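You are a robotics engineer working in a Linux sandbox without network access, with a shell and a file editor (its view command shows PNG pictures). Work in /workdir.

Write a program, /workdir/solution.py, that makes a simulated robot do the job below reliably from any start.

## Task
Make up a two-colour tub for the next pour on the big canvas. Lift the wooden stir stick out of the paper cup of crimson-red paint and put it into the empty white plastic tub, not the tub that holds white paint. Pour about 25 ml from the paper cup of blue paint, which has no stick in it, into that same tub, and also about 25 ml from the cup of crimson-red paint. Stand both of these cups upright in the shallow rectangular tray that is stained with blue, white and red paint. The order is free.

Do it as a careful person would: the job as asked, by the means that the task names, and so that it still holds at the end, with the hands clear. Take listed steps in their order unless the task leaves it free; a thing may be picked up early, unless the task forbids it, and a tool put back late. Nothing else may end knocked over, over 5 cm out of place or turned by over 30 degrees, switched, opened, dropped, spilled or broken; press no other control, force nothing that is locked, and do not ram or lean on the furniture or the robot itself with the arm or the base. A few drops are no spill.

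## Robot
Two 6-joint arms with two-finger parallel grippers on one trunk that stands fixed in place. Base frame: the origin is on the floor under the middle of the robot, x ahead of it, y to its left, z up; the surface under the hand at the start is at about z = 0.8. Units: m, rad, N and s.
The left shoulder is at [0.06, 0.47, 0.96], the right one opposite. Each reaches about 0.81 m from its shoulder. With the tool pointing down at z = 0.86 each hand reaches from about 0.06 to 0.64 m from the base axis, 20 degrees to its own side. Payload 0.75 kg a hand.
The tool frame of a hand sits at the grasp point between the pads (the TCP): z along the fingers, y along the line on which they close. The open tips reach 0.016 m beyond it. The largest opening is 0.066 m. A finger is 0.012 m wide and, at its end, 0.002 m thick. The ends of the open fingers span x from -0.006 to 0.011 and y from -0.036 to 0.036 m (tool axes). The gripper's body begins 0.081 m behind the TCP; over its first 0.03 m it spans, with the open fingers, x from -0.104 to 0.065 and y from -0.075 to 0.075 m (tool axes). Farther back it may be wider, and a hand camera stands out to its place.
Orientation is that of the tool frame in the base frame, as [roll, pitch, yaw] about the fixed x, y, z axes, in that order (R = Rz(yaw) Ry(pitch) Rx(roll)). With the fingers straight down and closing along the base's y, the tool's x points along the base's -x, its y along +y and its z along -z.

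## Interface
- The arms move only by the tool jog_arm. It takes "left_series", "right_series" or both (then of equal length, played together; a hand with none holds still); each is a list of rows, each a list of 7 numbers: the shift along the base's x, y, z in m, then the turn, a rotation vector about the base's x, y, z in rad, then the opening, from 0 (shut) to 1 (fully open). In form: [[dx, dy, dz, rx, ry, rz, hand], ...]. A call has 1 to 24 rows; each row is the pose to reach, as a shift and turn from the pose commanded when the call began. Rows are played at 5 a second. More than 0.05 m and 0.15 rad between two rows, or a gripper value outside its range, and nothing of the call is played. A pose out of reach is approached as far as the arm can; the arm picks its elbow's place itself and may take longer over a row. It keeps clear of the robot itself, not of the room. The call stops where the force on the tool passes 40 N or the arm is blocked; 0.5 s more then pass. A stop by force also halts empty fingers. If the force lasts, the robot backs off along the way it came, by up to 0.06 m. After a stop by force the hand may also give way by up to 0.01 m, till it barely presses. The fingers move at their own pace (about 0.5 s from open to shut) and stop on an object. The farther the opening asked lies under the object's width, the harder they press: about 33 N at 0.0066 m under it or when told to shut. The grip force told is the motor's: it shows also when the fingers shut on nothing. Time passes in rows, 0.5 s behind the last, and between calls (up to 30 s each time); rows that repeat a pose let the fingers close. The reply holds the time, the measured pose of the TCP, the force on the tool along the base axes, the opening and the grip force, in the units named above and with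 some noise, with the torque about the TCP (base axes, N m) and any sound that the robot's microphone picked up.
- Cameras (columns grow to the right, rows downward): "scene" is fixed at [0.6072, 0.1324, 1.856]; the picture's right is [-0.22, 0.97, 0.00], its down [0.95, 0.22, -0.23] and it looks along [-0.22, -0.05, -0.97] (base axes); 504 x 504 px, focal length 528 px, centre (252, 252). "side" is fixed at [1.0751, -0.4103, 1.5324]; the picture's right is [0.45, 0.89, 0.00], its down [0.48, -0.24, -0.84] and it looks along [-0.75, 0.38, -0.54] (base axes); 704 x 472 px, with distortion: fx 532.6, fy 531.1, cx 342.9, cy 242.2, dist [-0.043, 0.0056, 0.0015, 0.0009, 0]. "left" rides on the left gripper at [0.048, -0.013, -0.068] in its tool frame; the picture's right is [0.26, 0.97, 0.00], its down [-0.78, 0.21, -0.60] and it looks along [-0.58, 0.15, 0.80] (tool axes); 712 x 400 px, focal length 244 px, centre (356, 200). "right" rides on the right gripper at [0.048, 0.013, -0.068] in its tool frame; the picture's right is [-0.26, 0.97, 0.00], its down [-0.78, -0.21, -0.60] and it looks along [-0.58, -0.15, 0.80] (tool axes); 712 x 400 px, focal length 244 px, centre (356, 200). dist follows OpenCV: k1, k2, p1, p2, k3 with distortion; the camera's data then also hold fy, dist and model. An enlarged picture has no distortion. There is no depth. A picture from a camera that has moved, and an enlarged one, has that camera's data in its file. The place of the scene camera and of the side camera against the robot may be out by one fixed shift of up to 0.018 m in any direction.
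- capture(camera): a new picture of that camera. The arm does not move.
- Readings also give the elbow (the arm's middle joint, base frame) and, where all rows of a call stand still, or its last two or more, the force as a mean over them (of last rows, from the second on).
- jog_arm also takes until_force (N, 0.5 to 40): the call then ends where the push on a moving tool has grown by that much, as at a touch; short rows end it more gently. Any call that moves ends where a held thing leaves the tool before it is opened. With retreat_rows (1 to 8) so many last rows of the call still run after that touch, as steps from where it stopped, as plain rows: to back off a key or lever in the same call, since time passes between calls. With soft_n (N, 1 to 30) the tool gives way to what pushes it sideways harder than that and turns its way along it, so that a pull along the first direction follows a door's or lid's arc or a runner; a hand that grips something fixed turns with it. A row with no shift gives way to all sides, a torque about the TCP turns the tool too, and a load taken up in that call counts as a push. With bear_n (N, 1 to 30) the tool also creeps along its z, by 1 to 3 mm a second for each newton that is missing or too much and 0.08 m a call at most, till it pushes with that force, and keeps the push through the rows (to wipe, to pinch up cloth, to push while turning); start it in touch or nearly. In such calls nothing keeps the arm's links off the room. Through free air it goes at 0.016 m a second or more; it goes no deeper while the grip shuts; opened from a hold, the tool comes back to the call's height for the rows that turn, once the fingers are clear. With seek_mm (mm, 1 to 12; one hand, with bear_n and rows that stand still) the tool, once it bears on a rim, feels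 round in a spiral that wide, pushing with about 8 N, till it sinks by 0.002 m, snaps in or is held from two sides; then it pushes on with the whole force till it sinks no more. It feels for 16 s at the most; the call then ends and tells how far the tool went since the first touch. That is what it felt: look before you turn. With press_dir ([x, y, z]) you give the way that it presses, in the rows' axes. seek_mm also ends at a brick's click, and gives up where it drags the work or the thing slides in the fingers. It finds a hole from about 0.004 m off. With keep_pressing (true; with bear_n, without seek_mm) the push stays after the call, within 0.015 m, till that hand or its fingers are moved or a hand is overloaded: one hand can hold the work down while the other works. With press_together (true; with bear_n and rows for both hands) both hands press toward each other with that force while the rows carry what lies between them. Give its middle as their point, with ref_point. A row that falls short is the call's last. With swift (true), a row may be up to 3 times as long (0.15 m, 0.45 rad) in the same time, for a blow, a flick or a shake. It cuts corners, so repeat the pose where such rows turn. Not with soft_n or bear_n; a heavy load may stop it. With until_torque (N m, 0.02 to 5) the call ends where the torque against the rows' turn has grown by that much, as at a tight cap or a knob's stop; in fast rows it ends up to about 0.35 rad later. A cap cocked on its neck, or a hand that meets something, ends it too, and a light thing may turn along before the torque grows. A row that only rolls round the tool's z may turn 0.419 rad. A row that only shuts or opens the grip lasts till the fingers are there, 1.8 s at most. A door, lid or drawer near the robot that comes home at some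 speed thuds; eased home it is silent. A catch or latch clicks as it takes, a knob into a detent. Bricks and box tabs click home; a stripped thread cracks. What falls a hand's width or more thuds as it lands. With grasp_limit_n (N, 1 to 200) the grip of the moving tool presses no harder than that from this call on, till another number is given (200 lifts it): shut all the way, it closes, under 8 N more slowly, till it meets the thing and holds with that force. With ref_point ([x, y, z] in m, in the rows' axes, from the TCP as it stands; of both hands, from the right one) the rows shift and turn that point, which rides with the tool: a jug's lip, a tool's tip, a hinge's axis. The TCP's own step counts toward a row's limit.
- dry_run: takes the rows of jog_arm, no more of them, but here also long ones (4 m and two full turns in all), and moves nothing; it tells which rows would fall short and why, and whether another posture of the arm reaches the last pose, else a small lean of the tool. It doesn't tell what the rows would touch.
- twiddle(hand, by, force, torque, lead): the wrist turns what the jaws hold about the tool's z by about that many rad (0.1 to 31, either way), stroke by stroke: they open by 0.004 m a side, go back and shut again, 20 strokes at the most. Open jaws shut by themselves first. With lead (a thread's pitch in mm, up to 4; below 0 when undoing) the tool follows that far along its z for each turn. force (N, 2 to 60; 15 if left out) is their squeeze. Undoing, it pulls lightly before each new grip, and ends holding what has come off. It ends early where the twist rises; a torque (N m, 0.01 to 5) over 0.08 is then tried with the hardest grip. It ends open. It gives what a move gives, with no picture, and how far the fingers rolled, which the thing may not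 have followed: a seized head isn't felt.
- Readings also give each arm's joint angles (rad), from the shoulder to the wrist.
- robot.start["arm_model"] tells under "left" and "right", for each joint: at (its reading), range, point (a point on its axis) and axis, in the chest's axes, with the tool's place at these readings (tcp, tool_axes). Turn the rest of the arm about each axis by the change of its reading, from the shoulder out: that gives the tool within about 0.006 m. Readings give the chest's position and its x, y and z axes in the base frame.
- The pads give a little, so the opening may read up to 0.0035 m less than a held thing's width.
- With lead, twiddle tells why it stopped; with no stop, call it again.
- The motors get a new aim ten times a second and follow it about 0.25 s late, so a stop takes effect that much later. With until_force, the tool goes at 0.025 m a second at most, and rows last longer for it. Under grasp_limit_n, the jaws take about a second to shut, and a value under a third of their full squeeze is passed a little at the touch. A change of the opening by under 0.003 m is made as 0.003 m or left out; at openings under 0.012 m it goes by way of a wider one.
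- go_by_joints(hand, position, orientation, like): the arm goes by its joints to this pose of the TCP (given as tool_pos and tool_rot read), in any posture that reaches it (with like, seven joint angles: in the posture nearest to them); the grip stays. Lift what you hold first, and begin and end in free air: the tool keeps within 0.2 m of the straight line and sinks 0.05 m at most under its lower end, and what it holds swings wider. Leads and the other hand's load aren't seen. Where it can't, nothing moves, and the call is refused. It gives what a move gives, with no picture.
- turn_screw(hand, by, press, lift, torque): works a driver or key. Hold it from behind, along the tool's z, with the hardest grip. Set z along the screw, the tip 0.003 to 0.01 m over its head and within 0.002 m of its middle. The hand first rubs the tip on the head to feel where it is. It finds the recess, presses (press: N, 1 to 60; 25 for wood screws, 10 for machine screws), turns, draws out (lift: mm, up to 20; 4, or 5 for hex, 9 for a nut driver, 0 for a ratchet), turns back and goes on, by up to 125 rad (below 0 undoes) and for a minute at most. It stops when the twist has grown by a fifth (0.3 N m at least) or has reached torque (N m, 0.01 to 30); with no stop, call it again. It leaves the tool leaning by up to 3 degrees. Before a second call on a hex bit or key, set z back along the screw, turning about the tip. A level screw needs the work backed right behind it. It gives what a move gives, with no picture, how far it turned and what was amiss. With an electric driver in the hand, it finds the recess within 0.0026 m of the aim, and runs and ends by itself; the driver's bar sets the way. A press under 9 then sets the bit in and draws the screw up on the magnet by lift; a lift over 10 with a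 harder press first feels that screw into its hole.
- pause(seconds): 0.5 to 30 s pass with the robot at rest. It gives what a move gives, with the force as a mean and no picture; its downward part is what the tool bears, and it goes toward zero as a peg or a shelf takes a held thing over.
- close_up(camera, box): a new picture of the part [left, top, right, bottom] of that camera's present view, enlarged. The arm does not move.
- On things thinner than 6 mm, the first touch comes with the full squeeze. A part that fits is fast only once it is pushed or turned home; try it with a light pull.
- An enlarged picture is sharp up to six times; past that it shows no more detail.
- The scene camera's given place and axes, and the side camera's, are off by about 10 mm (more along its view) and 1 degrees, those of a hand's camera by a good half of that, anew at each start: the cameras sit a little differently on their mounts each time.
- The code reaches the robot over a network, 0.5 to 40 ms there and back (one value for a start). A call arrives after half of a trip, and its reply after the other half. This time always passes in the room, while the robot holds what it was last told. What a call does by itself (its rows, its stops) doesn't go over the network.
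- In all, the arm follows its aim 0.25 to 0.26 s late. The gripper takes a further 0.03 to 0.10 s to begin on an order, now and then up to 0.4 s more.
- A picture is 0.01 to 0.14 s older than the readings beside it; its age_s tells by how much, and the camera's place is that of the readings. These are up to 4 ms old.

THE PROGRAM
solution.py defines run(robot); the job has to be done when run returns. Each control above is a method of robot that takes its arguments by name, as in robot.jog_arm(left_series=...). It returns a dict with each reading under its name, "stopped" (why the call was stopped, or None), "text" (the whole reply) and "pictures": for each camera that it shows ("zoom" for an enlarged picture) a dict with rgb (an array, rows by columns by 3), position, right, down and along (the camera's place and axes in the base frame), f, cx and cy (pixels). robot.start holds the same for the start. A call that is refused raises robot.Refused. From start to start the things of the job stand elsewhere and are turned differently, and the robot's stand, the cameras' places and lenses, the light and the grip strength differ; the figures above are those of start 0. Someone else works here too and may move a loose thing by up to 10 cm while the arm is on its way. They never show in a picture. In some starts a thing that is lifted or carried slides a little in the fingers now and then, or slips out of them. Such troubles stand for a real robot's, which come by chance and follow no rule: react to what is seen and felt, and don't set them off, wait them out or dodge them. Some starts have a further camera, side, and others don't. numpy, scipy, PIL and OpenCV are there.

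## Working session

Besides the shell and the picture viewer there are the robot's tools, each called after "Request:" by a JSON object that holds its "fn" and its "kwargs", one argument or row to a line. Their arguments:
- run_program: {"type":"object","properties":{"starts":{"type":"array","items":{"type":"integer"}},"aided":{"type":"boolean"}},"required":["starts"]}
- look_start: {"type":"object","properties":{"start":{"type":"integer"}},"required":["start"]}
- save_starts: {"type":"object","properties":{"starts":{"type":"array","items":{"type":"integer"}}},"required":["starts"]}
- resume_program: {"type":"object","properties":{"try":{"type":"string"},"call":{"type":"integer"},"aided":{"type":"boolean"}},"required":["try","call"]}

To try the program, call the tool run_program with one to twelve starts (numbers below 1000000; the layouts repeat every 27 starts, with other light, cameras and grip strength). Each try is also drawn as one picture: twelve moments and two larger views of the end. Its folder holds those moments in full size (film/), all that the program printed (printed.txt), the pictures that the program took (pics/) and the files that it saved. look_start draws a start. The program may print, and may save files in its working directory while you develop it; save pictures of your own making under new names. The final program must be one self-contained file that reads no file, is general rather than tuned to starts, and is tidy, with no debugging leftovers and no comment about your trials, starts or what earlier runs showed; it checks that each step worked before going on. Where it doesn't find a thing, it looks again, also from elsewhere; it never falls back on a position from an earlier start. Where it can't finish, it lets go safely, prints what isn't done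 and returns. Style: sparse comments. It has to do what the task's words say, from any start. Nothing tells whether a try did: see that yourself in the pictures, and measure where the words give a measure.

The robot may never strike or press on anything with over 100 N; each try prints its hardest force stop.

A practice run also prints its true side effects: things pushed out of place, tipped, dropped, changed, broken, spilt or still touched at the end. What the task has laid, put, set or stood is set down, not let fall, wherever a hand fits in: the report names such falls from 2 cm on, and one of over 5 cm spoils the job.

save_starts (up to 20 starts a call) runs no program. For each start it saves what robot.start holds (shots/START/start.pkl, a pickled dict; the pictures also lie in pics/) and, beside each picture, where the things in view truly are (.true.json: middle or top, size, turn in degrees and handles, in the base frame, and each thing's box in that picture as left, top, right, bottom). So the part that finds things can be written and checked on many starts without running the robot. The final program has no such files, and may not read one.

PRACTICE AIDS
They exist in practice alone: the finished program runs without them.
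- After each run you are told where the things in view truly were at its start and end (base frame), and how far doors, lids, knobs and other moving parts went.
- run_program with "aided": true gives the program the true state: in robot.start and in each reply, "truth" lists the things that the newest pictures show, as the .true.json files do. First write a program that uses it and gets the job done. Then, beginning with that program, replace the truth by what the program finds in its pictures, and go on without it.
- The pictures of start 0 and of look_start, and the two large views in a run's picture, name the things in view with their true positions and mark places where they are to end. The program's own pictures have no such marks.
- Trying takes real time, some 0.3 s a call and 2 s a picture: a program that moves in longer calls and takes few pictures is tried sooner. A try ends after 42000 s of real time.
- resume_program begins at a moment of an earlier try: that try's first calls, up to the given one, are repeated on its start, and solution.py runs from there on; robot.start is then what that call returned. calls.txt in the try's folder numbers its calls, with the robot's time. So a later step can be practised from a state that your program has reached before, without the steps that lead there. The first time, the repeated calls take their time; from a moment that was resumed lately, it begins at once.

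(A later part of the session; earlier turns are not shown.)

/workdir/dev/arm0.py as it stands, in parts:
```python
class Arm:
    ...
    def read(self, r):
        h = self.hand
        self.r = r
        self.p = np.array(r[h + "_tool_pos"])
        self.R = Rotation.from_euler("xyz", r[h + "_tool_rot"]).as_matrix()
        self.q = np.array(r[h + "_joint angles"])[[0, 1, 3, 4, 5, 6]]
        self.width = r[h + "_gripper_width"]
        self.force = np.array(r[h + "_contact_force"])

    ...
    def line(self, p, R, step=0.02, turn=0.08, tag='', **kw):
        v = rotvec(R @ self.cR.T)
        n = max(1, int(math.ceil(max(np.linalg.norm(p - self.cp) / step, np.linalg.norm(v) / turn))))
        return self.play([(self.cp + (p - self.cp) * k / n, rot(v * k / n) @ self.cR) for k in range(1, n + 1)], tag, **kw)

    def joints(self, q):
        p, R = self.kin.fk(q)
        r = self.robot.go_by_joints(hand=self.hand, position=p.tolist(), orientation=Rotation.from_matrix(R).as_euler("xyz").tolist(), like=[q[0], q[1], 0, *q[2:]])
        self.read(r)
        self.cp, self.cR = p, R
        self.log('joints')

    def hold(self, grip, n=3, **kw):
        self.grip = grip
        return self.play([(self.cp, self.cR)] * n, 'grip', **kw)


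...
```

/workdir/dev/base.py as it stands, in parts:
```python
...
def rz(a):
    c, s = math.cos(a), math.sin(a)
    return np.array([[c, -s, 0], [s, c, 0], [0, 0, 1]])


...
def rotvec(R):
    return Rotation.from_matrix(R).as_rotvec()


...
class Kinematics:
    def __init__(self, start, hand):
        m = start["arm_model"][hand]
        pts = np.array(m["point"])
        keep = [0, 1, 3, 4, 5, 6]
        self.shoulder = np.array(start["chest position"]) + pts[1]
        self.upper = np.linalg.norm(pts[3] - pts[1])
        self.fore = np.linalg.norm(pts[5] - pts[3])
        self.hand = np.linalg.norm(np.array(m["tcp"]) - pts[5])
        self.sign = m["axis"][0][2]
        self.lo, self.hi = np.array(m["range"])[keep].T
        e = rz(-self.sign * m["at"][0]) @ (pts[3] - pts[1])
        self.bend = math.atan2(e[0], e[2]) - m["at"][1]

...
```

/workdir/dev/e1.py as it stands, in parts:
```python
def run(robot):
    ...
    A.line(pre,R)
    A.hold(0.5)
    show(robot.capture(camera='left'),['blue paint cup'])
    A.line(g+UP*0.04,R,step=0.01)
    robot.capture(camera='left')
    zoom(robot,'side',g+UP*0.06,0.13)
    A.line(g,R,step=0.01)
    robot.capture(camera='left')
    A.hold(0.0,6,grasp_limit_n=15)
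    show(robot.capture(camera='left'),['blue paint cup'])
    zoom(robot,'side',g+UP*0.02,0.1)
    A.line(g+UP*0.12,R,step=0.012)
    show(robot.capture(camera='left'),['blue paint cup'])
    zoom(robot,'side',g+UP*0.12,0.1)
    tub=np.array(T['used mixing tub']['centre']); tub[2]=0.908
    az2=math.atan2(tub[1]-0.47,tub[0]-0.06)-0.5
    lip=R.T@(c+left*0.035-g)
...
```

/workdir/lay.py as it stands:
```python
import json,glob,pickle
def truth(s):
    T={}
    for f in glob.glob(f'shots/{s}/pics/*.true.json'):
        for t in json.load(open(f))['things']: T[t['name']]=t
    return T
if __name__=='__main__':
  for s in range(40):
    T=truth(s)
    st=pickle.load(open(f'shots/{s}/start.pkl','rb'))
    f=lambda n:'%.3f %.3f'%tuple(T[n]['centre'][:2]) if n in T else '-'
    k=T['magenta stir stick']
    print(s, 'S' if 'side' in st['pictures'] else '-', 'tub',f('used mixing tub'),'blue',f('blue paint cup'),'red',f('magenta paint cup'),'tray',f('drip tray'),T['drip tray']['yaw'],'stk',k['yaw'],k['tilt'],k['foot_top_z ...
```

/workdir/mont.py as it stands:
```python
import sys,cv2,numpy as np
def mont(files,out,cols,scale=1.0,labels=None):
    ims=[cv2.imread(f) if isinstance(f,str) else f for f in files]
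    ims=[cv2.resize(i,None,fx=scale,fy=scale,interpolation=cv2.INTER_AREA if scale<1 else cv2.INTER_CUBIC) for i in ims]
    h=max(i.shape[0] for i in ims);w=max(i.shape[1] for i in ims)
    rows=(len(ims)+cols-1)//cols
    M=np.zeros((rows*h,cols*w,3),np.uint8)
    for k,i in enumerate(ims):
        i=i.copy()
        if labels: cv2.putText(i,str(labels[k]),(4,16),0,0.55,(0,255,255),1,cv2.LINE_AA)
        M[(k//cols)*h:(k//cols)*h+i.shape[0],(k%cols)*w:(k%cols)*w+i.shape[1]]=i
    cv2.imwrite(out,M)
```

```bash
cd /workdir/dev; cat > t2.py <<'E'
from base import *
import pickle,sys
sys.path.append('..')
from mont import mont
np.set_printoptions(suppress=True,linewidth=200,precision=1)
def P(p,X):
    d=X-p['position']; z=d@p['along']
    return np.stack([p['cx']+p['f']*(d@p['right'])/z, p['cy']+p['f']*(d@p['down'])/z],-1)
def ray(p,uv):
    return p['along']+((uv[...,:1]-p['cx'])*p['right']+(uv[...,1:]-p['cy'])*p['down'])/p['f']
def onz(p,uv,z):
    d=ray(p,uv); return p['position']+d*((z-p['position'][2])/d[...,2:])
for s in [0,4]:
    D=pickle.load(open(f'../runs/008_start{s}/cal.pkl','rb'))
    sc=D['scene']; rgb=sc['rgb']; tray=np.array(D['T']['drip tray']['centre'])
    f=rgb.astype(float); m=((f[...,2]-f[...,0])/(f.sum(2)+10)>0.15).astype(np.uint8)
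    m=cv2.morphologyEx(m,cv2.MORPH_CLOSE,np.ones((9,9)))
    n,lab,st,_=cv2.connectedComponentsWithStats(m); k=1+np.argmax(st[1:,4])
    uv=np.argwhere(lab==k)[:,::-1]+0.5
    X=onz(sc,uv,0.819); (cx,cy),(w,h),a=cv2.minAreaRect((X[:,:2]*1000).astype(np.float32))
    print('scene tray',cx,cy,w,h,a)
    sca=0.19/(max(w,h)/1000); da=np.radians((a+45)%90-45)
    sift=cv2.SIFT_create(contrastThreshold=0.02)
    g=lambda im:cv2.cvtColor(im,cv2.COLOR_RGB2GRAY)
    k0,d0=sift.detectAndCompute(g(rgb),None)
    X0=onz(sc,np.array([k.pt for k in k0])+0.5,0.802); X0[:,:2]-=[cx/1000,cy/1000]; X0[:,2]=0
    X0=X0@rz(-da).T*sca; ok0=(abs(X0[:,0])<0.055)&(abs(X0[:,1])<0.088); X0+=[tray[0],tray[1],0.802]
    for tag,p,R,q,w,pic in D['views']:
        im=cv2.resize(pic['rgb'],None,fx=2,fy=2,interpolation=cv2.INTER_CUBIC)
        k1,d1=sift.detectAndCompute(g(im),None)
        M=[a for a,b in cv2.BFMatcher().knnMatch(d0[ok0],d1,k=2) if a.distance<0.8*b.distance]
        if len(M)<8: print(tag,'few'); continue
        O=X0[ok0][[a.queryIdx for a in M]]; U=(np.array([k1[a.trainIdx].pt for a in M])+0.5)/2
        Kc=np.array([[pic['f'],0,pic['cx']],[0,pic['f'],pic['cy']],[0,0,1]])
        C=np.array([pic['right'],pic['down'],pic['along']])
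        ok,rv,tv,inl=cv2.solvePnPRansac(O,U,Kc,None,cv2.Rodrigues(C)[0],(-C@pic['position']).reshape(3,1),True,500,1.0)
        if not ok: print(tag,'fail'); continue
        Ct=cv2.Rodrigues(rv)[0]; pos=(-Ct.T@tv).ravel()
        E=Ct.T@C
        tcp=pos+E@(p-pic['position'])
        print(f'{tag:8s}',len(inl),'E',np.degrees(rotvec(E)),'tool',np.degrees(R.T@rotvec(E)),'dTCP',(tcp-p)*1000,'q',(q*100).round())
    if s==0:
        mont([v[5]['rgb'][...,::-1] for v in D['views'] if v[0] in('0 down','half','shut','1 down')],'../m1.png',2,1)
    ims=[]
    for k in (0,3,4):
        pic,p,R=D[f'side{k}']; im=(255*(pic['rgb'][...,::-1]/255.)**0.5).astype(np.uint8).copy()
        for lo,hi,col in [((-0.104,-0.022,-0.135),(-0.06,0.022,-0.095),(0,255,0)),((-0.022,-0.075,-0.11),(0.022,0.075,-0.081),(0,0,255)),((-0.006,-0.036,0.015),(0.011,0.036,0.016),(255,0,0))]:
            V=np.array([[x,y,z] for x in (lo[0],hi[0]) for y in (lo[1],hi[1]) for z in (lo[2],hi[2])]); U=P(pic,V@R.T+p).astype(int)
            for i in range(8):
                for b in (1,2,4):
                    if not i&b: cv2.line(im,tuple(map(int,U[i])),tuple(map(int,U[i|b])),col,1)
        ims.append(im)
    if s==0: ims0=ims
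mont(ims0+ims,'../m2.png',3,0.9)
E
python3 t2.py
```

```text
scene tray 518.29443359375 150.71112060546875 125.05314636230469 189.3585968017578 0.03622721508145332
0 high   77 E [-2.4  4.3  4.6] tool [-0.9 -0.5 -6.7] dTCP [ 2.8  0.4 -4. ] q [ 42.   9. 168.  47.  81. 237.]
0 down   48 E [-0.9  5.4  4.6] tool [-0.9 -2.4 -6.7] dTCP [ 7.4 -3.2  0.6] q [ 42.  17. 183.  60.  62. 220.]
0 left   44 E [-1.5  2.6  4.8] tool [ 0.7 -0.2 -5.6] dTCP [-0.4 -3.3 -2.2] q [ 30.  20. 180.  66.  69. 207.]
0 back   43 E [ 6.1 -3.7  5.3] tool [ 8.4 -2.7 -0.2] dTCP [-15.7 -21.6  -4.5] q [ 42.  20. 183.  61.  61. 220.]
0 out    53 E [-1.7  3.6  5. ] tool [ 0.1 -0.6 -6.4] dTCP [ 1.4 -1.  -3.9] q [ 44.  28. 168.  56.  64. 227.]
0 in     50 E [-1.6  3.5  5. ] tool [ 0.1 -0.6 -6.3] dTCP [ 2.  -1.4 -3.7] q [ 43.  20. 183.  60.  62. 221.]
half     34 E [-2.6  3.9  5.2] tool [-0.5 -0.  -7. ] dTCP [ 2.3  1.3 -4.3] q [ 43.  20. 184.  60.  61. 221.]
shut     21 E [ 1.1 -0.2  5.5] tool [ 4.1 -0.7 -3.8] dTCP [-8.8 -7.9  0. ] q [ 43.  19. 184.  60.  61. 221.]
0 up     69 E [-2.   3.7  4.8] tool [-0.4 -0.4 -6.3] dTCP [ 0.3 -0.5 -4.9] q [ 43.  12. 167.  46.  83. 239.]
1 high   34 E [0.4 2.9 5.2] tool [-0.9 -0.8 -5.9] dTCP [ 1.3 -2.4 -3.1] q [ 40.  41. 112.  30. 144. 213.]
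1 down   39 E [-1.8  1.   5.8] tool [ 0.7  1.7 -5.8] dTCP [-4.3  4.8 -3.6] q [ 40.  43. 131.  31. 123. 206.]
1 up     42 E [-3.   0.   5.7] tool [ 1.4  3.  -5.5] dTCP [-11.3  11.   -6.3] q [ 40.  43. 109.  30. 147. 213.]
2 high fail
2 up fail
3 high   63 E [-3.8  3.7  5.7] tool [-0.  -3.  -7.2] dTCP [ 6.6  6.5 -7.3] q [  81.   15.  166.  -52.   84. -228.]
3 down   55 E [-3.1  3.5  6. ] tool [ 0.9 -2.8 -7. ] dTCP [ 6.   5.4 -4.2] q [  81.   18.  181.  -64.   66. -212.]
3 up     63 E [-2.7  3.8  5.9] tool [ 0.8 -3.3 -6.7] dTCP [ 6.8  2.6 -7. ] q [  81.   14.  166.  -50.   86. -231.]
4 high   6 E [-1.7 10.4  2. ] tool [ 7.5 -5.6 -5.2] dTCP [29.9 -0.9  4. ] q [  61.   13.  164.   -1.   87. -157.]
4 down   6 E [25.4  2.1  7.9] tool [16.3 20.8  3.7] dTCP [  1.4 -88.4   0.4] q [  61.   15.  179.   -1.   65. -157.]
4 up     6 E [1.1 4.4 5.1] tool [ 4.2  1.  -5.2] dTCP [  4.6 -17.5  -3. ] q [  61.   13.  161.   -0.   89. -157.]
scene tray 553.3596801757812 165.1859130859375 156.634521484375 89.27477264404297 88.85316467285156
0 high   43 E [-4.1 -1.1  3.5] tool [ 1.1  4.  -3.6] dTCP [-42.8  -1.3  56.3] q [ 42.   9. 168.  47.  80. 237.]
0 down   28 E [0.2 0.9 3.9] tool [ 2.  -0.7 -3.4] dTCP [-28.2 -15.   49.6] q [ 42.  16. 183.  60.  61. 220.]
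0 left   32 E [-0.6  2.1  3.8] tool [ 0.8 -0.7 -4.3] dTCP [-17.1  -2.6  50.2] q [ 30.  20. 180.  66.  68. 206.]
0 back   35 E [-1.2  0.6  4.2] tool [ 1.6  0.7 -4. ] dTCP [-29.2  -8.2  45.6] q [ 42.  20. 183.  61.  61. 219.]
0 out    34 E [-4.8  2.9  4.1] tool [-1.4  2.3 -6.4] dTCP [-15.9  -1.   42.2] q [ 44.  28. 168.  56.  64. 226.]
0 in     46 E [-0.9  2.9  4.3] tool [ 0.4 -0.8 -5.2] dTCP [-21.3 -10.7  43.5] q [ 43.  20. 183.  60.  61. 220.]
half     34 E [-1.7  0.7  4.3] tool [ 1.4  1.1 -4.3] dTCP [-29.2  -7.3  43.5] q [ 43.  20. 184.  61.  61. 220.]
shut     12 E [ 4.8 -2.8  7. ] tool [ 8.3 -2.3 -2.5] dTCP [-41.  -35.3  35.9] q [ 43.  20. 184.  61.  61. 219.]
0 up     47 E [-1.8  1.2  3.3] tool [ 0.4  0.8 -3.9] dTCP [-30.1 -12.4  60. ] q [ 43.  12. 167.  45.  82. 240.]
1 high   31 E [-6.3 -3.6  2.1] tool [ 3.   6.8 -1. ] dTCP [-48.7   8.7  51.6] q [ 40.  42. 112.  30. 144. 212.]
1 down   22 E [-11.4  -8.5   2.7] tool [ 7.1 12.6 -0.3] dTCP [-59.   22.8  29. ] q [ 40.  43. 131.  31. 124. 205.]
1 up     22 E [-7.8  2.7  3.5] tool [-2.6  7.4 -4.4] dTCP [-18.   17.2  52.9] q [ 40.  44. 108.  30. 147. 213.]
2 high fail
2 up     7 E [5.1 6.9 1.3] tool [ 1.4 -4.2 -7.4] dTCP [ 14.4 -38.1  93.1] q [ 21.  45. 132. 101. 152. 251.]
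3 high   47 E [-1.8  4.1  3.4] tool [ 0.  -3.7 -4.2] dTCP [-30.1 -19.9  49.6] q [  81.   14.  166.  -51.   84. -229.]
3 down   28 E [0.1 1.7 4.4] tool [ 2.6 -1.7 -3.6] dTCP [-37.9 -23.7  30.5] q [  81.   18.  181.  -64.   66. -212.]
3 up     43 E [-0.4  2.   3.3] tool [ 1.3 -2.  -3.1] dTCP [-40.3 -26.7  48.4] q [  81.   14.  166.  -50.   86. -231.]
4 high   11 E [1.1 4.1 1.7] tool [ 3.9 -0.5 -2.2] dTCP [-22.5 -26.4  59.8] q [  61.   13.  163.   -0.   87. -158.]
4 down fail
4 up     9 E [-4.   2.   2.5] tool [-0.6 -2.6 -4.3] dTCP [-32.9  -6.8  45.9] q [  61.   13.  161.   -0.   89. -157.]
```

View /workdir/m1.png

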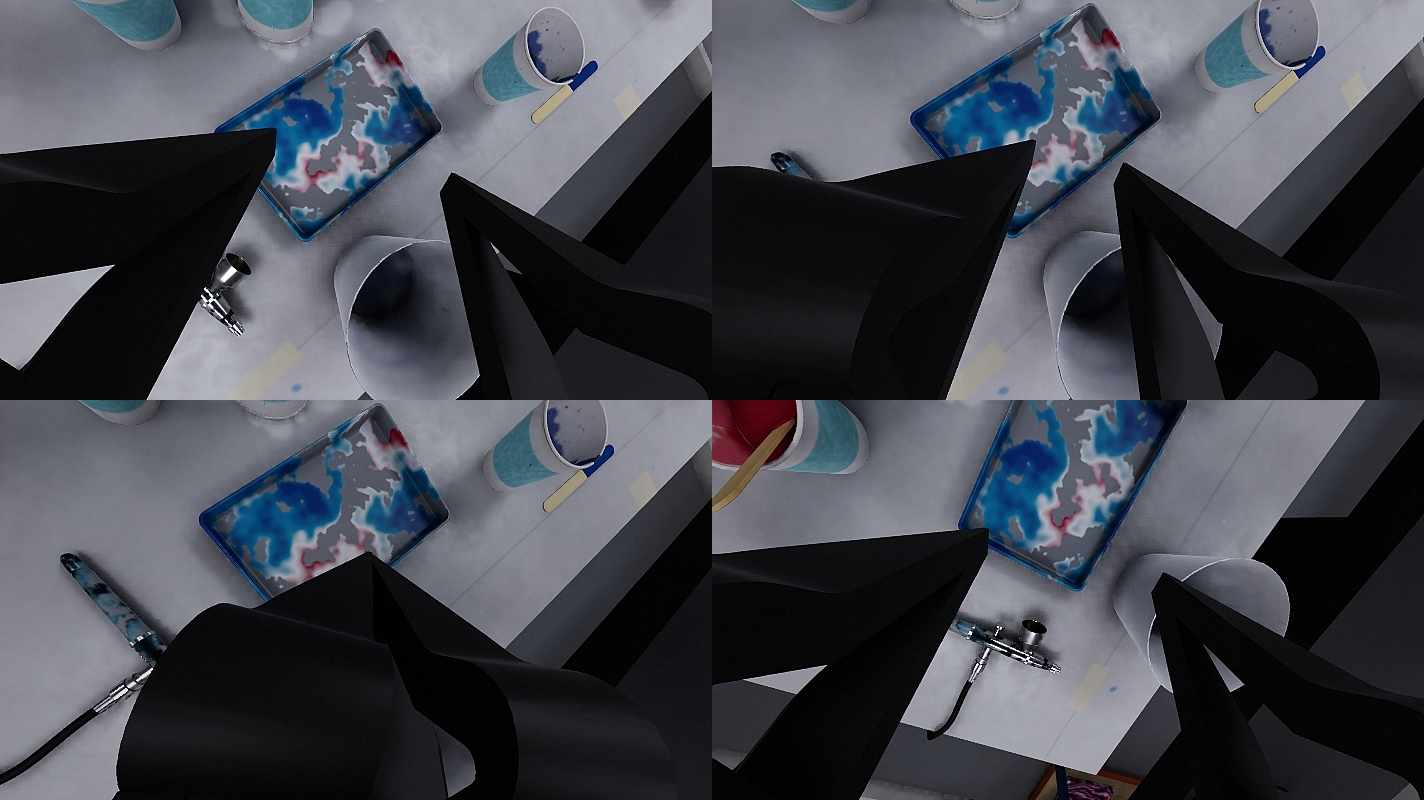

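View /workdir/m2.png

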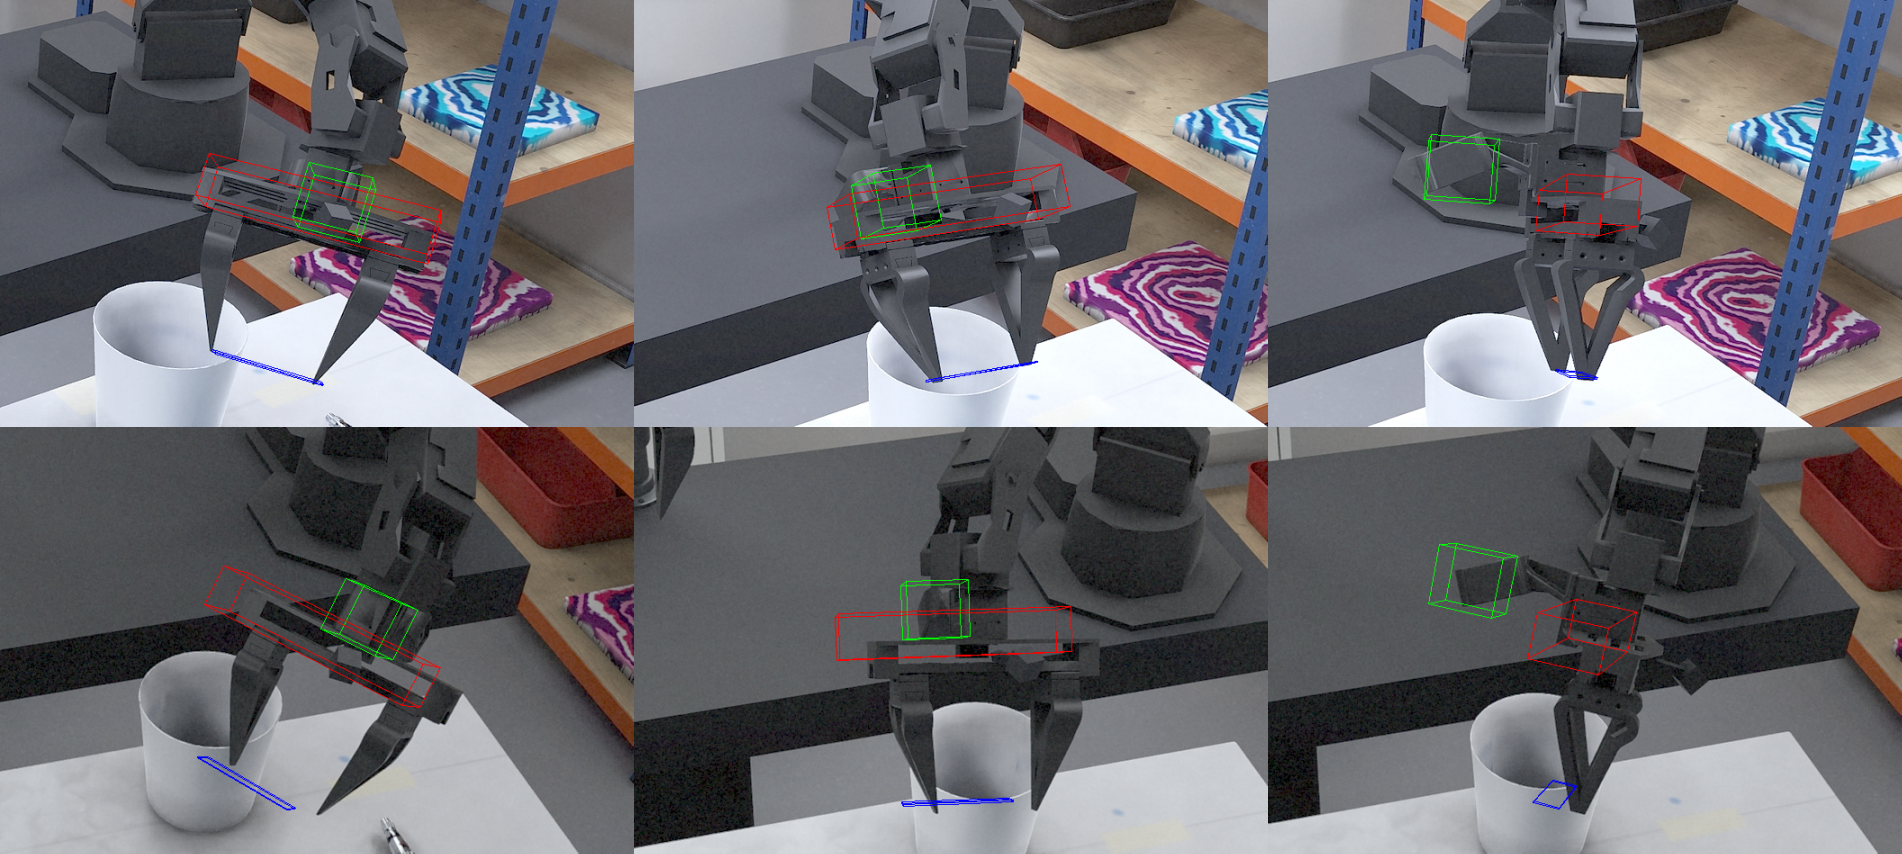

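```bash
cd /workdir; python3 - <<'E'
import pickle,numpy as np,json,glob
from scipy.spatial.transform import Rotation
np.set_printoptions(suppress=True,precision=3,linewidth=200)
S=set();M=[]
for s in range(40):
    st=pickle.load(open(f'shots/{s}/start.pkl','rb'))
    for c,p in st['pictures'].items(): S.add((c,'dist' in p,p['rgb'].shape))
    p=st['pictures']['left'];R=Rotation.from_euler('xyz',st['left_tool_rot']).as_matrix()
    sc=st['pictures']['scene']
    M.append([*R.T@(p['position']-st['left_tool_pos']),*R.T@p['along'],p['f'],*sc['position'],sc['f'],sc['along'][2],*st['chest position'],st['left_tool_pos'][2],st['right_tool_pos'][2]])
M=np.array(M);print(S);print(M.min(0));print(M.max(0))
for f in glob.glob('runs/004_start0/printed.txt'): pass
E
grep -rh -o '"name": "large wet canvas"[^}]*' shots | head -3; grep -rh -o '"name": "[a-z ]*"' shots | sort | uniq -c
```

```text
{('scene', False, (504, 504, 3)), ('left', False, (400, 712, 3)), ('right', False, (400, 712, 3)), ('side', True, (472, 704, 3))}
[  0.046  -0.014  -0.069  -0.579   0.15    0.801 243.5     0.065  -0.322   1.756 338.6    -0.991  -0.     -0.      0.96    1.101   1.113]
[  0.049  -0.011  -0.068  -0.574   0.156   0.804 243.5     0.784   0.464   2.092 692.4    -0.834   0.      0.      0.96    1.187   1.159]
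     96 "name": "airbrush trigger"
    136 "name": "airbrush"
    160 "name": "blue paint cup"
     60 "name": "blue stir stick"
    160 "name": "drip tray"
    160 "name": "magenta paint cup"
    160 "name": "magenta stir stick"
     44 "name": "upturned paper cup"
    160 "name": "used mixing tub"
     28 "name": "white paint bottle cap"
    100 "name": "white paint tub"
    100 "name": "white stir stick"
```

```bash
cd /workdir/dev; cat > p1_base.py <<'E'
"""Two-colour tub: stick into the empty tub, 25 ml each of blue and crimson, both cups into the tray.

A cup is wider than the jaws, so it is pinched by its wall with the hand camera looking into it.
The amount poured is measured from the paint's edge on the cup's wall.
"""
import math
from dataclasses import dataclass

import cv2
import numpy as np
from scipy.optimize import brentq, least_squares
from scipy.spatial.transform import Rotation

TABLE = 0.8
CUP_HEIGHT, CUP_RIM, CUP_FOOT = 0.078, 0.035, 0.025
TUB_HEIGHT, TUB_RIM = 0.108, 0.0535
TRAY_SIZE, TRAY_HEIGHT, TRAY_FLOOR = (0.19, 0.125), 0.022, 0.002
STICK_LENGTH, STICK_WIDTH = 0.15, 0.015
CANVAS_SIZE, CANVAS_HEIGHT = (0.61, 0.457), 0.108
DOSE = 25.0

UP = np.array([0.0, 0.0, 1.0])


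class Trouble(Exception):
    """A step did not work out."""


# ---------------------------------------------------------------- geometry

def rx(a):
    c, s = math.cos(a), math.sin(a)
    return np.array([[1, 0, 0], [0, c, -s], [0, s, c]])


def ry(a):
    c, s = math.cos(a), math.sin(a)
    return np.array([[c, 0, s], [0, 1, 0], [-s, 0, c]])


def rz(a):
    c, s = math.cos(a), math.sin(a)
    return np.array([[c, -s, 0], [s, c, 0], [0, 0, 1]])


def rot(v):
    return cv2.Rodrigues(np.asarray(v, float))[0]


def rotvec(R):
    return Rotation.from_matrix(R).as_rotvec()


def norm(v):
    return float(np.linalg.norm(v))


def unit(v):
    return np.asarray(v, float) / norm(v)


def wrap(a):
    return (a + math.pi) % (2 * math.pi) - math.pi


def heading(v):
    return math.atan2(v[1], v[0])


def at_height(p, z):
    return np.array([p[0], p[1], z])


def align(a, b):
    """The least rotation that takes direction a to direction b."""
    c = np.cross(a, b)
    return rot(c / max(norm(c), 1e-12) * math.atan2(norm(c), np.dot(a, b)))


def circle(n):
    a = np.arange(n) * 2 * math.pi / n
    return np.stack([np.cos(a), np.sin(a), 0 * a], 1)


@dataclass
class Pose:
    p: np.ndarray
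    R: np.ndarray

    def __matmul__(self, other):
        return Pose(self.p + self.R @ other.p, self.R @ other.R)

    def inv(self):
        return Pose(-self.R.T @ self.p, self.R.T)

    def apply(self, points):
        return np.asarray(points) @ self.R.T + self.p

    def shifted(self, d):
        return Pose(self.p + d, self.R)


def tool_frame(azimuth, pitch, roll):
    """Fingers toward azimuth, pitched down; roll pi puts the hand camera on top."""
    return rz(azimuth) @ ry(pitch) @ rx(roll) @ ry(math.pi / 2)

E
cat > p2_arm.py <<'E'

# ---------------------------------------------------------------- arms

JOINTS = [0, 1, 3, 4, 5, 6]


class Kinematics:
    def __init__(self, start, hand):
        model = start["arm_model"][hand]
        points = np.array(model["point"])
        self.shoulder = np.array(start["chest position"]) + points[1]
        self.upper = norm(points[3] - points[1])
        self.fore = norm(points[5] - points[3])
        self.hand = norm(np.array(model["tcp"]) - points[5])
        self.sign = round(model["axis"][0][2])
        self.low, self.high = np.array(model["range"])[JOINTS].T
        elbow = rz(-self.sign * model["at"][0]) @ (points[3] - points[1])
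        self.bend = math.atan2(elbow[0], elbow[2]) - model["at"][1]

    def forward(self, q):
        turn = rz(self.sign * q[0])
        fore = turn @ ry(q[1] + q[2] - math.pi / 2)
        wrist = self.shoulder + turn @ ry(q[1] + self.bend)[:, 2] * self.upper + fore[:, 0] * self.fore
        R = fore @ rx(self.sign * q[3]) @ tool_frame(0, q[4], self.sign * q[5])
        return Pose(wrist + R[:, 2] * self.hand, R)

    def inverse(self, pose):
        """Joint angles with the wrist bent down, well away from stops and singular postures."""
        w = pose.p - pose.R[:, 2] * self.hand - self.shoulder
        c = (w @ w - self.upper ** 2 - self.fore ** 2) / (2 * self.upper * self.fore)
        if not -1 < c < math.cos(0.4):
            return None
        knee, azimuth = math.acos(c), heading(w)
        lean = math.atan2(math.hypot(w[0], w[1]), w[2]) - math.atan2(
            self.fore * math.sin(knee), self.upper + self.fore * c)
        M = (rz(azimuth) @ ry(lean + knee - math.pi / 2)).T @ pose.R @ ry(-math.pi / 2)
        q = np.array([self.sign * azimuth, lean - self.bend, knee + self.bend,
                      self.sign * math.atan2(M[1, 0], -M[2, 0]), math.acos(np.clip(M[0, 0], -1, 1)),
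                      self.sign * math.atan2(M[0, 1], M[0, 2])])
        ok = q[4] > 0.15 and np.all(q > self.low + 0.03) and np.all(q < self.high - 0.03)
        return q if ok else None

    def ease(self, q):
        """How far a posture is from the arm's limits: 1 is comfortable, 0 barely usable."""
        if q is None:
            return -1.0
        stops = min(np.min(q - self.low), np.min(self.high - q))
        return min(1.0, (q[2] - self.bend - 0.5) / 0.4, (q[4] - 0.3) / 0.3, (stops - 0.12) / 0.2,
                   (2.2 - abs(q[3])) / 0.4)


class Arm:
    def __init__(self, robot, hand):
        self.robot, self.hand = robot, hand
        self.kin = Kinematics(robot.start, hand)
        self.side = -self.kin.sign
        self.twist = np.zeros(3)
        self.opening = 1.0
        self.read(robot.start)
        self.aim = self.q.copy()

    def read(self, reply):
        self.q = np.array(reply[self.hand + "_joint angles"])[JOINTS]
        self.width = reply[self.hand + "_gripper_width"]
        self.reading = Pose(np.array(reply[self.hand + "_tool_pos"]),
                            Rotation.from_euler("xyz", reply[self.hand + "_tool_rot"]).as_matrix())
        DBG.reply(self, reply)  #D

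    @property
    def pose(self):
        """The reading, corrected by the twist that the hand camera has revealed."""
        return Pose(self.reading.p, self.reading.R @ rot(self.twist))

    def solve(self, pose):
        return self.kin.inverse(Pose(pose.p, pose.R @ rot(-self.twist)))

    def pose_at(self, q):
        return self.kin.forward(q) @ Pose(np.zeros(3), rot(self.twist))

    def ease(self, pose):
        return self.kin.ease(self.solve(pose))

    def lag(self, q):
        """Where friction leaves each joint against its aim: when it rises, when it falls."""
        tool = self.kin.forward(q)
        reach = norm((tool.p - tool.R[:, 2] * 0.15 - self.kin.shoulder)[:2])
        return (np.array([-0.003, 0.002, 0.002, -0.002, -0.003, -0.003]),
                np.array([0.003, 0.02 + 0.06 * reach, 0.012, 0.002, 0.003, 0.003]))

    def send(self, aims, **options):
        origin = self.kin.forward(self.aim)
        rows = []
        for aim in aims:
            pose = self.kin.forward(aim)
            rows.append([*(pose.p - origin.p).tolist(), *rotvec(pose.R @ origin.R.T).tolist(), self.opening])
        reply = self.robot.jog_arm(**{self.hand + "_series": rows}, **options)
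        self.aim = aims[-1]
        self.read(reply)
        if reply["stopped"]:
            self.aim = self.q.copy()
            raise Trouble(f"the {self.hand} arm was stopped: {reply['stopped']}")

    def follow(self, path):
        """Play joint postures, leading each joint by its friction lag."""
        path = np.array(path)
        lag, last, aims = self.q - self.aim, self.q, [self.aim]
        for i, q in enumerate(path):
            ahead = path[min(i + 2, len(path) - 1)] - last
            rising, falling = self.lag(q)
            goal = np.where(ahead > 0.002, rising, np.where(ahead < -0.002, falling, lag))
            lag = goal if i == len(path) - 1 else lag + np.clip(goal - lag, -0.025, 0.025)
            last = q
            aims += self.split(aims[-1], q - lag)
        rows = aims[1:]
        for part in np.array_split(np.array(rows), math.ceil(len(rows) / 24)):
            self.send(list(part))

    def split(self, a, b):
        A, B = self.kin.forward(a), self.kin.forward(b)
        n = max(1, math.ceil(max(norm(B.p - A.p) / 0.042, norm(rotvec(B.R @ A.R.T)) / 0.135)))
        return [a + (b - a) * k / n for k in range(1, n + 1)]

    def postures(self, poses):
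        path = [self.solve(pose) for pose in poses]
        if any(q is None for q in path) or np.abs(np.diff([self.q] + path, axis=0)).max() > 0.6:
            raise Trouble(f"the {self.hand} arm cannot follow this path")
        return path

    def glide(self, goal, step=0.015):
        self.follow(self.postures(straight(self.pose, goal, step)))

    def settle(self, goal, within=0.002):
        """Nudge the aim until the readings agree with the goal."""
        q = self.postures([goal])[0]
        for _ in range(5):
            if norm(self.pose.p - goal.p) < within and norm(rotvec(self.pose.R @ goal.R.T)) < 0.02:
                return
            rising, falling = self.lag(q)
            miss, lag = q - self.q, self.q - self.aim
            back = np.where(miss > 0, np.maximum(lag - rising - 0.008, 0), np.minimum(lag - falling + 0.008, 0))
            aim = self.aim + miss + np.where(np.abs(miss) > 0.002, back, 0)
            self.send(self.split(self.aim, (self.aim + aim) / 2) + self.split((self.aim + aim) / 2, aim))

    def reach(self, goal, step=0.015, within=0.002):
        self.glide(goal, step)
        self.settle(goal, within)
        DBG.miss(self, goal)  #D

    def swing(self, q, pace=1.0):
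        """Move by the joints."""
        far = max(norm(self.kin.forward(q).p - self.reading.p) / 0.03, np.abs(q - self.q).max() / 0.1)
        self.follow([self.q + (q - self.q) * s for s in eased(far / pace)])

    def park(self):
        self.swing(np.array([-0.3, -0.3, 1.5, 0.0, 1.8, 1.2]))

    def grip(self, opening, force=None, rows=3):
        self.opening = opening
        self.send([self.aim] * rows, **({"grasp_limit_n": force} if force else {}))

    def wait(self, seconds):
        self.read(self.robot.pause(seconds=seconds))


def eased(steps):
    """Fractions of a move that starts and ends gently."""
    n = max(2, math.ceil(steps * 1.3))
    s = np.arange(1, n + 1) / n
    return s - 0.6 * np.sin(2 * math.pi * s) / (2 * math.pi)


def straight(a, b, step):
    turn = rotvec(b.R @ a.R.T)
    return [Pose(a.p + (b.p - a.p) * s, rot(turn * s) @ a.R)
            for s in eased(max(norm(b.p - a.p) / step, norm(turn) / (4 * step)))]

E
cat > p3_plan.py <<'E'

# ---------------------------------------------------------------- planning

CARRY_HEIGHT = TABLE + 0.215
PINCH_OPENING, PINCH_DEPTH = 0.5, 0.011
TAPER = math.atan2(CUP_RIM - CUP_FOOT, CUP_HEIGHT)
CUP_POINTS = np.vstack([circle(12) * CUP_RIM, circle(12) * (CUP_RIM + CUP_FOOT) / 2 - UP * CUP_HEIGHT / 2,
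                        circle(12) * CUP_FOOT - UP * CUP_HEIGHT])


def lattice(xs, ys, zs):
    return np.array([(x, y, z) for x in xs for y in ys for z in zs])


BODY_POINTS = np.vstack([
    lattice((-0.022, 0.025), np.linspace(-0.075, 0.075, 7), (-0.078, -0.11)),
    lattice((-0.106, -0.083, -0.06), (-0.022, 0.022), (-0.095, -0.135)),
    lattice((0.04, 0.065), (-0.025, 0.025), (-0.065, -0.09)),
    lattice((-0.035, 0.035), (-0.035, 0.035), (-0.14, -0.17, -0.2, -0.23))])


def hand_points(width):
    sections = ((0.016, -0.006, 0.011, 0.003), (-0.005, -0.011, 0.015, 0.012),
                (-0.03, -0.018, 0.021, 0.024), (-0.055, -0.024, 0.026, 0.033))
    fingers = [(x, s * (width / 2 + y), z) for z, x0, x1, thick in sections
               for x in (x0, x1) for y in (0, thick) for s in (-1, 1)]
    return np.vstack([BODY_POINTS, fingers])


@dataclass
class Solid:
    """An upright cylinder, or with half-sizes a rounded box, that stands on the table."""
    centre: np.ndarray
    top: float
    radius: float = 0.0
    half: tuple = (0.0, 0.0)
    yaw: float = 0.0

    def distance(self, points):
        d = np.abs((points[:, :2] - self.centre[:2]) @ rz(self.yaw)[:2, :2]) - self.half
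        flat = np.linalg.norm(np.maximum(d, 0), axis=1) + np.minimum(d.max(1), 0) - self.radius
        over = points[:, 2] - self.top
        return np.hypot(np.maximum(flat, 0), np.maximum(over, 0)) + np.minimum(np.maximum(flat, over), 0)


def clearance(points, solids):
    return min([float(s.distance(points).min()) for s in solids] + [1.0])


def merit(arm, poses, solids, points):
    """Over 0 where all poses can be reached without touching anything; 1 where that is easy."""
    ease = min(arm.ease(pose) for pose in poses)
    if ease < 0:
        return -1.0
    gap = clearance(np.vstack([pose.apply(points) for pose in poses]), solids)
    return min(0.3 + 0.7 * ease, (gap - 0.008) / 0.027)


def bearing(arm, p):
    return heading(p - arm.kin.shoulder)


def azimuths(arm, p):
    """Ways for the fingers to point at p that keep the wrist's roll on one side of its stop."""
    return bearing(arm, p) - arm.side * np.radians(np.arange(10, 131, 8))


def raised(arm, pose, z):
    """The pose at height z, drawn toward the shoulder as far as the reach demands."""
    inward = unit(at_height(arm.kin.shoulder - (pose.p - pose.R[:, 2] * arm.kin.hand), 0))
    for pull in np.arange(0, 0.15, 0.005):
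        goal = Pose(at_height(pose.p, z) + inward * pull, pose.R)
        q = arm.solve(goal)
        if q is not None and q[2] - arm.kin.bend > 0.62:
            break
    return goal


def sweep(arm, a, b, step=0.02):
    """Poses from a to b round the shoulder, turning about the vertical so that a cup stays upright."""
    origin = at_height(arm.kin.shoulder, 0)
    polar = []
    for pose in (a, b):
        wrist = pose.p - pose.R[:, 2] * arm.kin.hand - origin
        polar.append(np.array([heading(wrist), norm(wrist[:2]), wrist[2],
                               wrap(heading(pose.R[:, 1]) - heading(wrist) - math.pi / 2 - math.pi)]))
    change = polar[1] - polar[0]
    yaw = change[0] + change[3]
    rest = rotvec((rz(yaw) @ a.R).T @ b.R)
    poses = []
    for s in eased(max(norm(b.p - a.p) / step, abs(yaw) / (4 * step), norm(rest) / (4 * step))):
        azimuth, radius, z, _ = polar[0] + change * s
        R = rz(yaw * s) @ a.R @ rot(rest * s)
        poses.append(Pose(origin + rz(azimuth) @ [radius, 0, z] + R[:, 2] * arm.kin.hand, R))
    return poses


def pinch_hold(arm, pitch):
    """The tool in the cup's frame (origin amid the rim, x the way the fingers point)."""
    return Pose(np.array([0.003, -arm.side * 0.030, -PINCH_DEPTH]),
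                rx(arm.side * TAPER) @ tool_frame(0, pitch, math.pi))


def best(options):
    options = list(options)
    return max(options, key=lambda option: option[0]) if options else (-1.0, None)


def plan_stand(arm, hold, rim, solids):
    """Azimuth for taking up or setting down a cup whose rim's middle is at rim."""
    hand = hand_points(PINCH_OPENING * 0.066)
    load = np.vstack([hand, hold.inv().apply(CUP_POINTS)])
    options = []
    for azimuth in azimuths(arm, rim):
        low = Pose(rim, rz(azimuth)) @ hold
        score = merit(arm, [low, low.shifted(UP * 0.04)], solids, hand)
        if score > 0:
            way = straight(low.shifted(UP * 0.04), raised(arm, low, CARRY_HEIGHT), 0.06)
            score = min(score, 0.5 + merit(arm, way, solids, load))
        options.append((score - 0.05 * abs(azimuth - bearing(arm, rim) + arm.side * 0.5), azimuth))
    return best(options)


def pour_pose(arm, hold, tub, azimuth, tilt):
    """The tool's pose with the cup tilted and its lip over the tub, as low as is safe."""
    R = rz(azimuth) @ rx(-arm.side * tilt)
    lip = np.array([0, arm.side * CUP_RIM, 0])
    drop = -((CUP_POINTS - lip) @ R.T)[:, 2].min()
    target = tub - rz(azimuth)[:, 1] * arm.side * 0.006 + UP * (0.028 + drop)
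    return Pose(target - R @ lip, R) @ hold


def plan_pour(arm, hold, tub, solids):
    options = []
    for azimuth in azimuths(arm, tub):
        poses = [pour_pose(arm, hold, tub, azimuth, tilt) for tilt in np.radians([0, 20, 40, 60, 82])]
        score = merit(arm, poses, solids, hand_points(0.01))
        options.append((score - 0.05 * abs(azimuth - bearing(arm, tub) + arm.side * 0.5), azimuth))
    return best(options)

E
cat > t1.py <<'E'
import sys,pickle,time
sys.path.append('..')
from lay import truth
exec(''.join(open(f).read() for f in ['p1_base.py','p2_arm.py','p3_plan.py']))
class DBG:
    reply=miss=lambda *a:None
class Rb: pass
for s in range(27):
    T=truth.__wrapped__(s) if 0 else None
    import os; os.chdir('..'); T=truth(s); rb=Rb(); rb.start=pickle.load(open(f'shots/{s}/start.pkl','rb')); os.chdir('dev')
    c=lambda n,z:at_height(T[n]['centre'],z)
    tub,blue,red=c('used mixing tub',.908),c('blue paint cup',.878),c('magenta paint cup',.878)
    tray=c('drip tray',.88); ty=np.radians(T['drip tray']['yaw']); ax=rz(ty)[:,0]
    canvas=Solid(np.array([0.85,red[1]-0.377]),.908,0,(.2285,.305))
    S={'tub':Solid(tub,.908,.055),'blue':Solid(blue,.878,.035),'red':Solid(red,.878,.035)}
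    arms=[Arm(rb,'left'),Arm(rb,'right')]
    slots=sorted([tray+ax*.043,tray-ax*.043],key=lambda p:-norm(p-arms[0].kin.shoulder))
    out=f'{s:2d} '
    t=time.time()
    for name,p,slot,extra in [('red',red,slots[0],[S['blue']]),('blue',blue,slots[1],[Solid(slots[0],.88,.035)])]:
        for A in arms[:1+(name=='blue')]:
            o=[]
            for pit in (45,50,56,62,70):
                h=pinch_hold(A,np.radians(pit)); ob=[canvas,S['tub']]+extra
                a,b,d=plan_stand(A,h,p,ob),plan_pour(A,h,tub,ob),plan_stand(A,h,slot,ob)
                o.append((min(a[0],b[0],d[0]) if A.side>0 else a[0],pit,a,b,d))
            m,pit,a,b,d=best(o)
            f=lambda x,P:'%.1f/%.0f'%(x[0],np.degrees(x[1]-bearing(A,P)))
            out+=f'| {name[0]}{A.hand[0]} p{pit} {f(a,p)} {f(b,tub)} {f(d,slot)} '
    print(out,'%.1fs'%(time.time()-t))
E
python3 t1.py
```

```text
 0 | rl p50 0.7/-42 1.0/-42 0.7/-90 | bl p56 1.0/-26 1.0/-26 0.9/-106 | br p62 1.0/26 -1.0/26 -1.0/26  0.5s
 1 | rl p45 0.8/-42 1.0/-42 1.0/-74 | bl p70 0.2/-18 0.7/-26 1.0/-74 | br p70 1.0/26 -1.0/26 -1.0/26  0.5s
 2 | rl p45 0.8/-42 1.0/-42 0.9/-82 | bl p45 -0.2/-18 1.0/-42 1.0/-82 | br p70 1.0/26 -1.0/26 -1.0/26  0.4s
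 3 | rl p45 0.8/-42 1.0/-42 1.0/-50 | bl p62 0.5/-26 1.0/-34 1.0/-74 | br p56 1.0/26 0.4/18 -1.0/26  0.3s
 4 | rl p45 0.8/-42 1.0/-42 0.9/-82 | bl p45 -1.0/-26 1.0/-42 1.0/-82 | br p70 1.0/26 -1.0/26 -1.0/26  0.3s
 5 | rl p45 0.7/-34 1.0/-42 1.0/-58 | bl p45 -1.0/-26 1.0/-42 1.0/-74 | br p62 1.0/26 -1.0/26 -1.0/26  0.4s
 6 | rl p45 0.8/-42 1.0/-42 1.0/-58 | bl p45 -1.0/-26 1.0/-42 1.0/-82 | br p62 1.0/26 -1.0/26 -1.0/26  0.4s
 7 | rl p45 0.8/-42 1.0/-42 1.0/-74 | bl p70 0.8/-74 0.8/-34 1.0/-74 | br p70 1.0/26 -1.0/26 -1.0/26  0.5s
 8 | rl p45 0.8/-42 1.0/-42 1.0/-74 | bl p62 0.7/-50 1.0/-34 1.0/-74 | br p70 1.0/26 -1.0/26 -1.0/26  0.4s
 9 | rl p45 0.8/-42 1.0/-42 0.8/-74 | bl p56 0.9/-26 1.0/-26 1.0/-82 | br p62 1.0/26 -1.0/26 -1.0/26  0.4s
10 | rl p45 0.8/-42 1.0/-42 1.0/-82 | bl p70 0.9/-66 0.8/-34 1.0/-82 | br p62 1.0/26 -1.0/26 -1.0/26  0.4s
11 | rl p45 0.9/-50 1.0/-42 1.0/-82 | bl p56 1.0/-26 1.0/-34 0.9/-90 | br p62 1.0/26 -1.0/26 -1.0/26  0.4s
12 | rl p45 0.8/-42 1.0/-42 1.0/-74 | bl p70 0.8/-122 0.8/-34 1.0/-82 | br p62 1.0/26 -1.0/26 -1.0/26  0.5s
13 | rl p45 0.8/-42 1.0/-42 1.0/-74 | bl p62 0.5/-26 1.0/-34 1.0/-74 | br p56 1.0/26 -1.0/26 -1.0/26  0.3s
14 | rl p45 0.9/-50 1.0/-34 1.0/-50 | bl p56 0.9/-26 1.0/-34 0.8/-66 | br p62 1.0/26 -1.0/26 -1.0/26  0.4s
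15 | rl p45 0.8/-42 1.0/-42 0.9/-82 | bl p70 0.8/-66 0.7/-34 1.0/-82 | br p62 1.0/26 -1.0/26 -1.0/26  0.4s
16 | rl p50 0.8/-50 1.0/-34 0.9/-98 | bl p62 1.0/-26 1.0/-34 0.9/-106 | br p45 1.0/34 -1.0/26 -1.0/26  0.3s
17 | rl p45 0.8/-42 1.0/-42 1.0/-50 | bl p45 0.6/-42 1.0/-42 1.0/-82 | br p70 1.0/26 -1.0/26 -1.0/26  0.4s
18 | rl p45 0.8/-42 1.0/-42 1.0/-66 | bl p45 -1.0/-26 1.0/-42 1.0/-82 | br p62 1.0/26 -1.0/26 -1.0/26  0.3s
19 | rl p45 0.8/-42 1.0/-42 1.0/-66 | bl p45 -1.0/-26 1.0/-42 1.0/-82 | br p62 1.0/26 -1.0/26 -1.0/26  0.2s
20 | rl p45 0.9/-50 1.0/-34 1.0/-50 | bl p50 0.5/-18 1.0/-34 0.9/-90 | br p56 1.0/26 -1.0/26 -1.0/26  0.3s
21 | rl p45 0.8/-42 1.0/-42 1.0/-74 | bl p56 0.5/-18 1.0/-26 1.0/-82 | br p70 1.0/26 -1.0/26 -1.0/26  0.4s
22 | rl p45 0.9/-50 1.0/-42 1.0/-50 | bl p62 0.7/-18 1.0/-34 1.0/-82 | br p45 0.7/26 0.6/18 -1.0/26  0.4s
23 | rl p45 0.8/-42 1.0/-42 1.0/-66 | bl p45 0.5/-18 1.0/-42 0.9/-82 | br p70 1.0/26 -1.0/26 -1.0/26  0.4s
24 | rl p45 0.7/-34 1.0/-42 0.9/-74 | bl p56 0.0/-34 1.0/-26 1.0/-74 | br p62 1.0/26 -1.0/26 -1.0/26  0.4s
25 | rl p45 0.8/-42 1.0/-42 1.0/-66 | bl p56 -0.1/-50 1.0/-26 1.0/-82 | br p70 1.0/26 -1.0/26 -1.0/26  0.4s
26 | rl p45 0.8/-42 1.0/-42 1.0/-66 | bl p45 -1.0/-26 1.0/-42 1.0/-82 | br p62 1.0/26 0.3/18 -1.0/26  0.3s
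```

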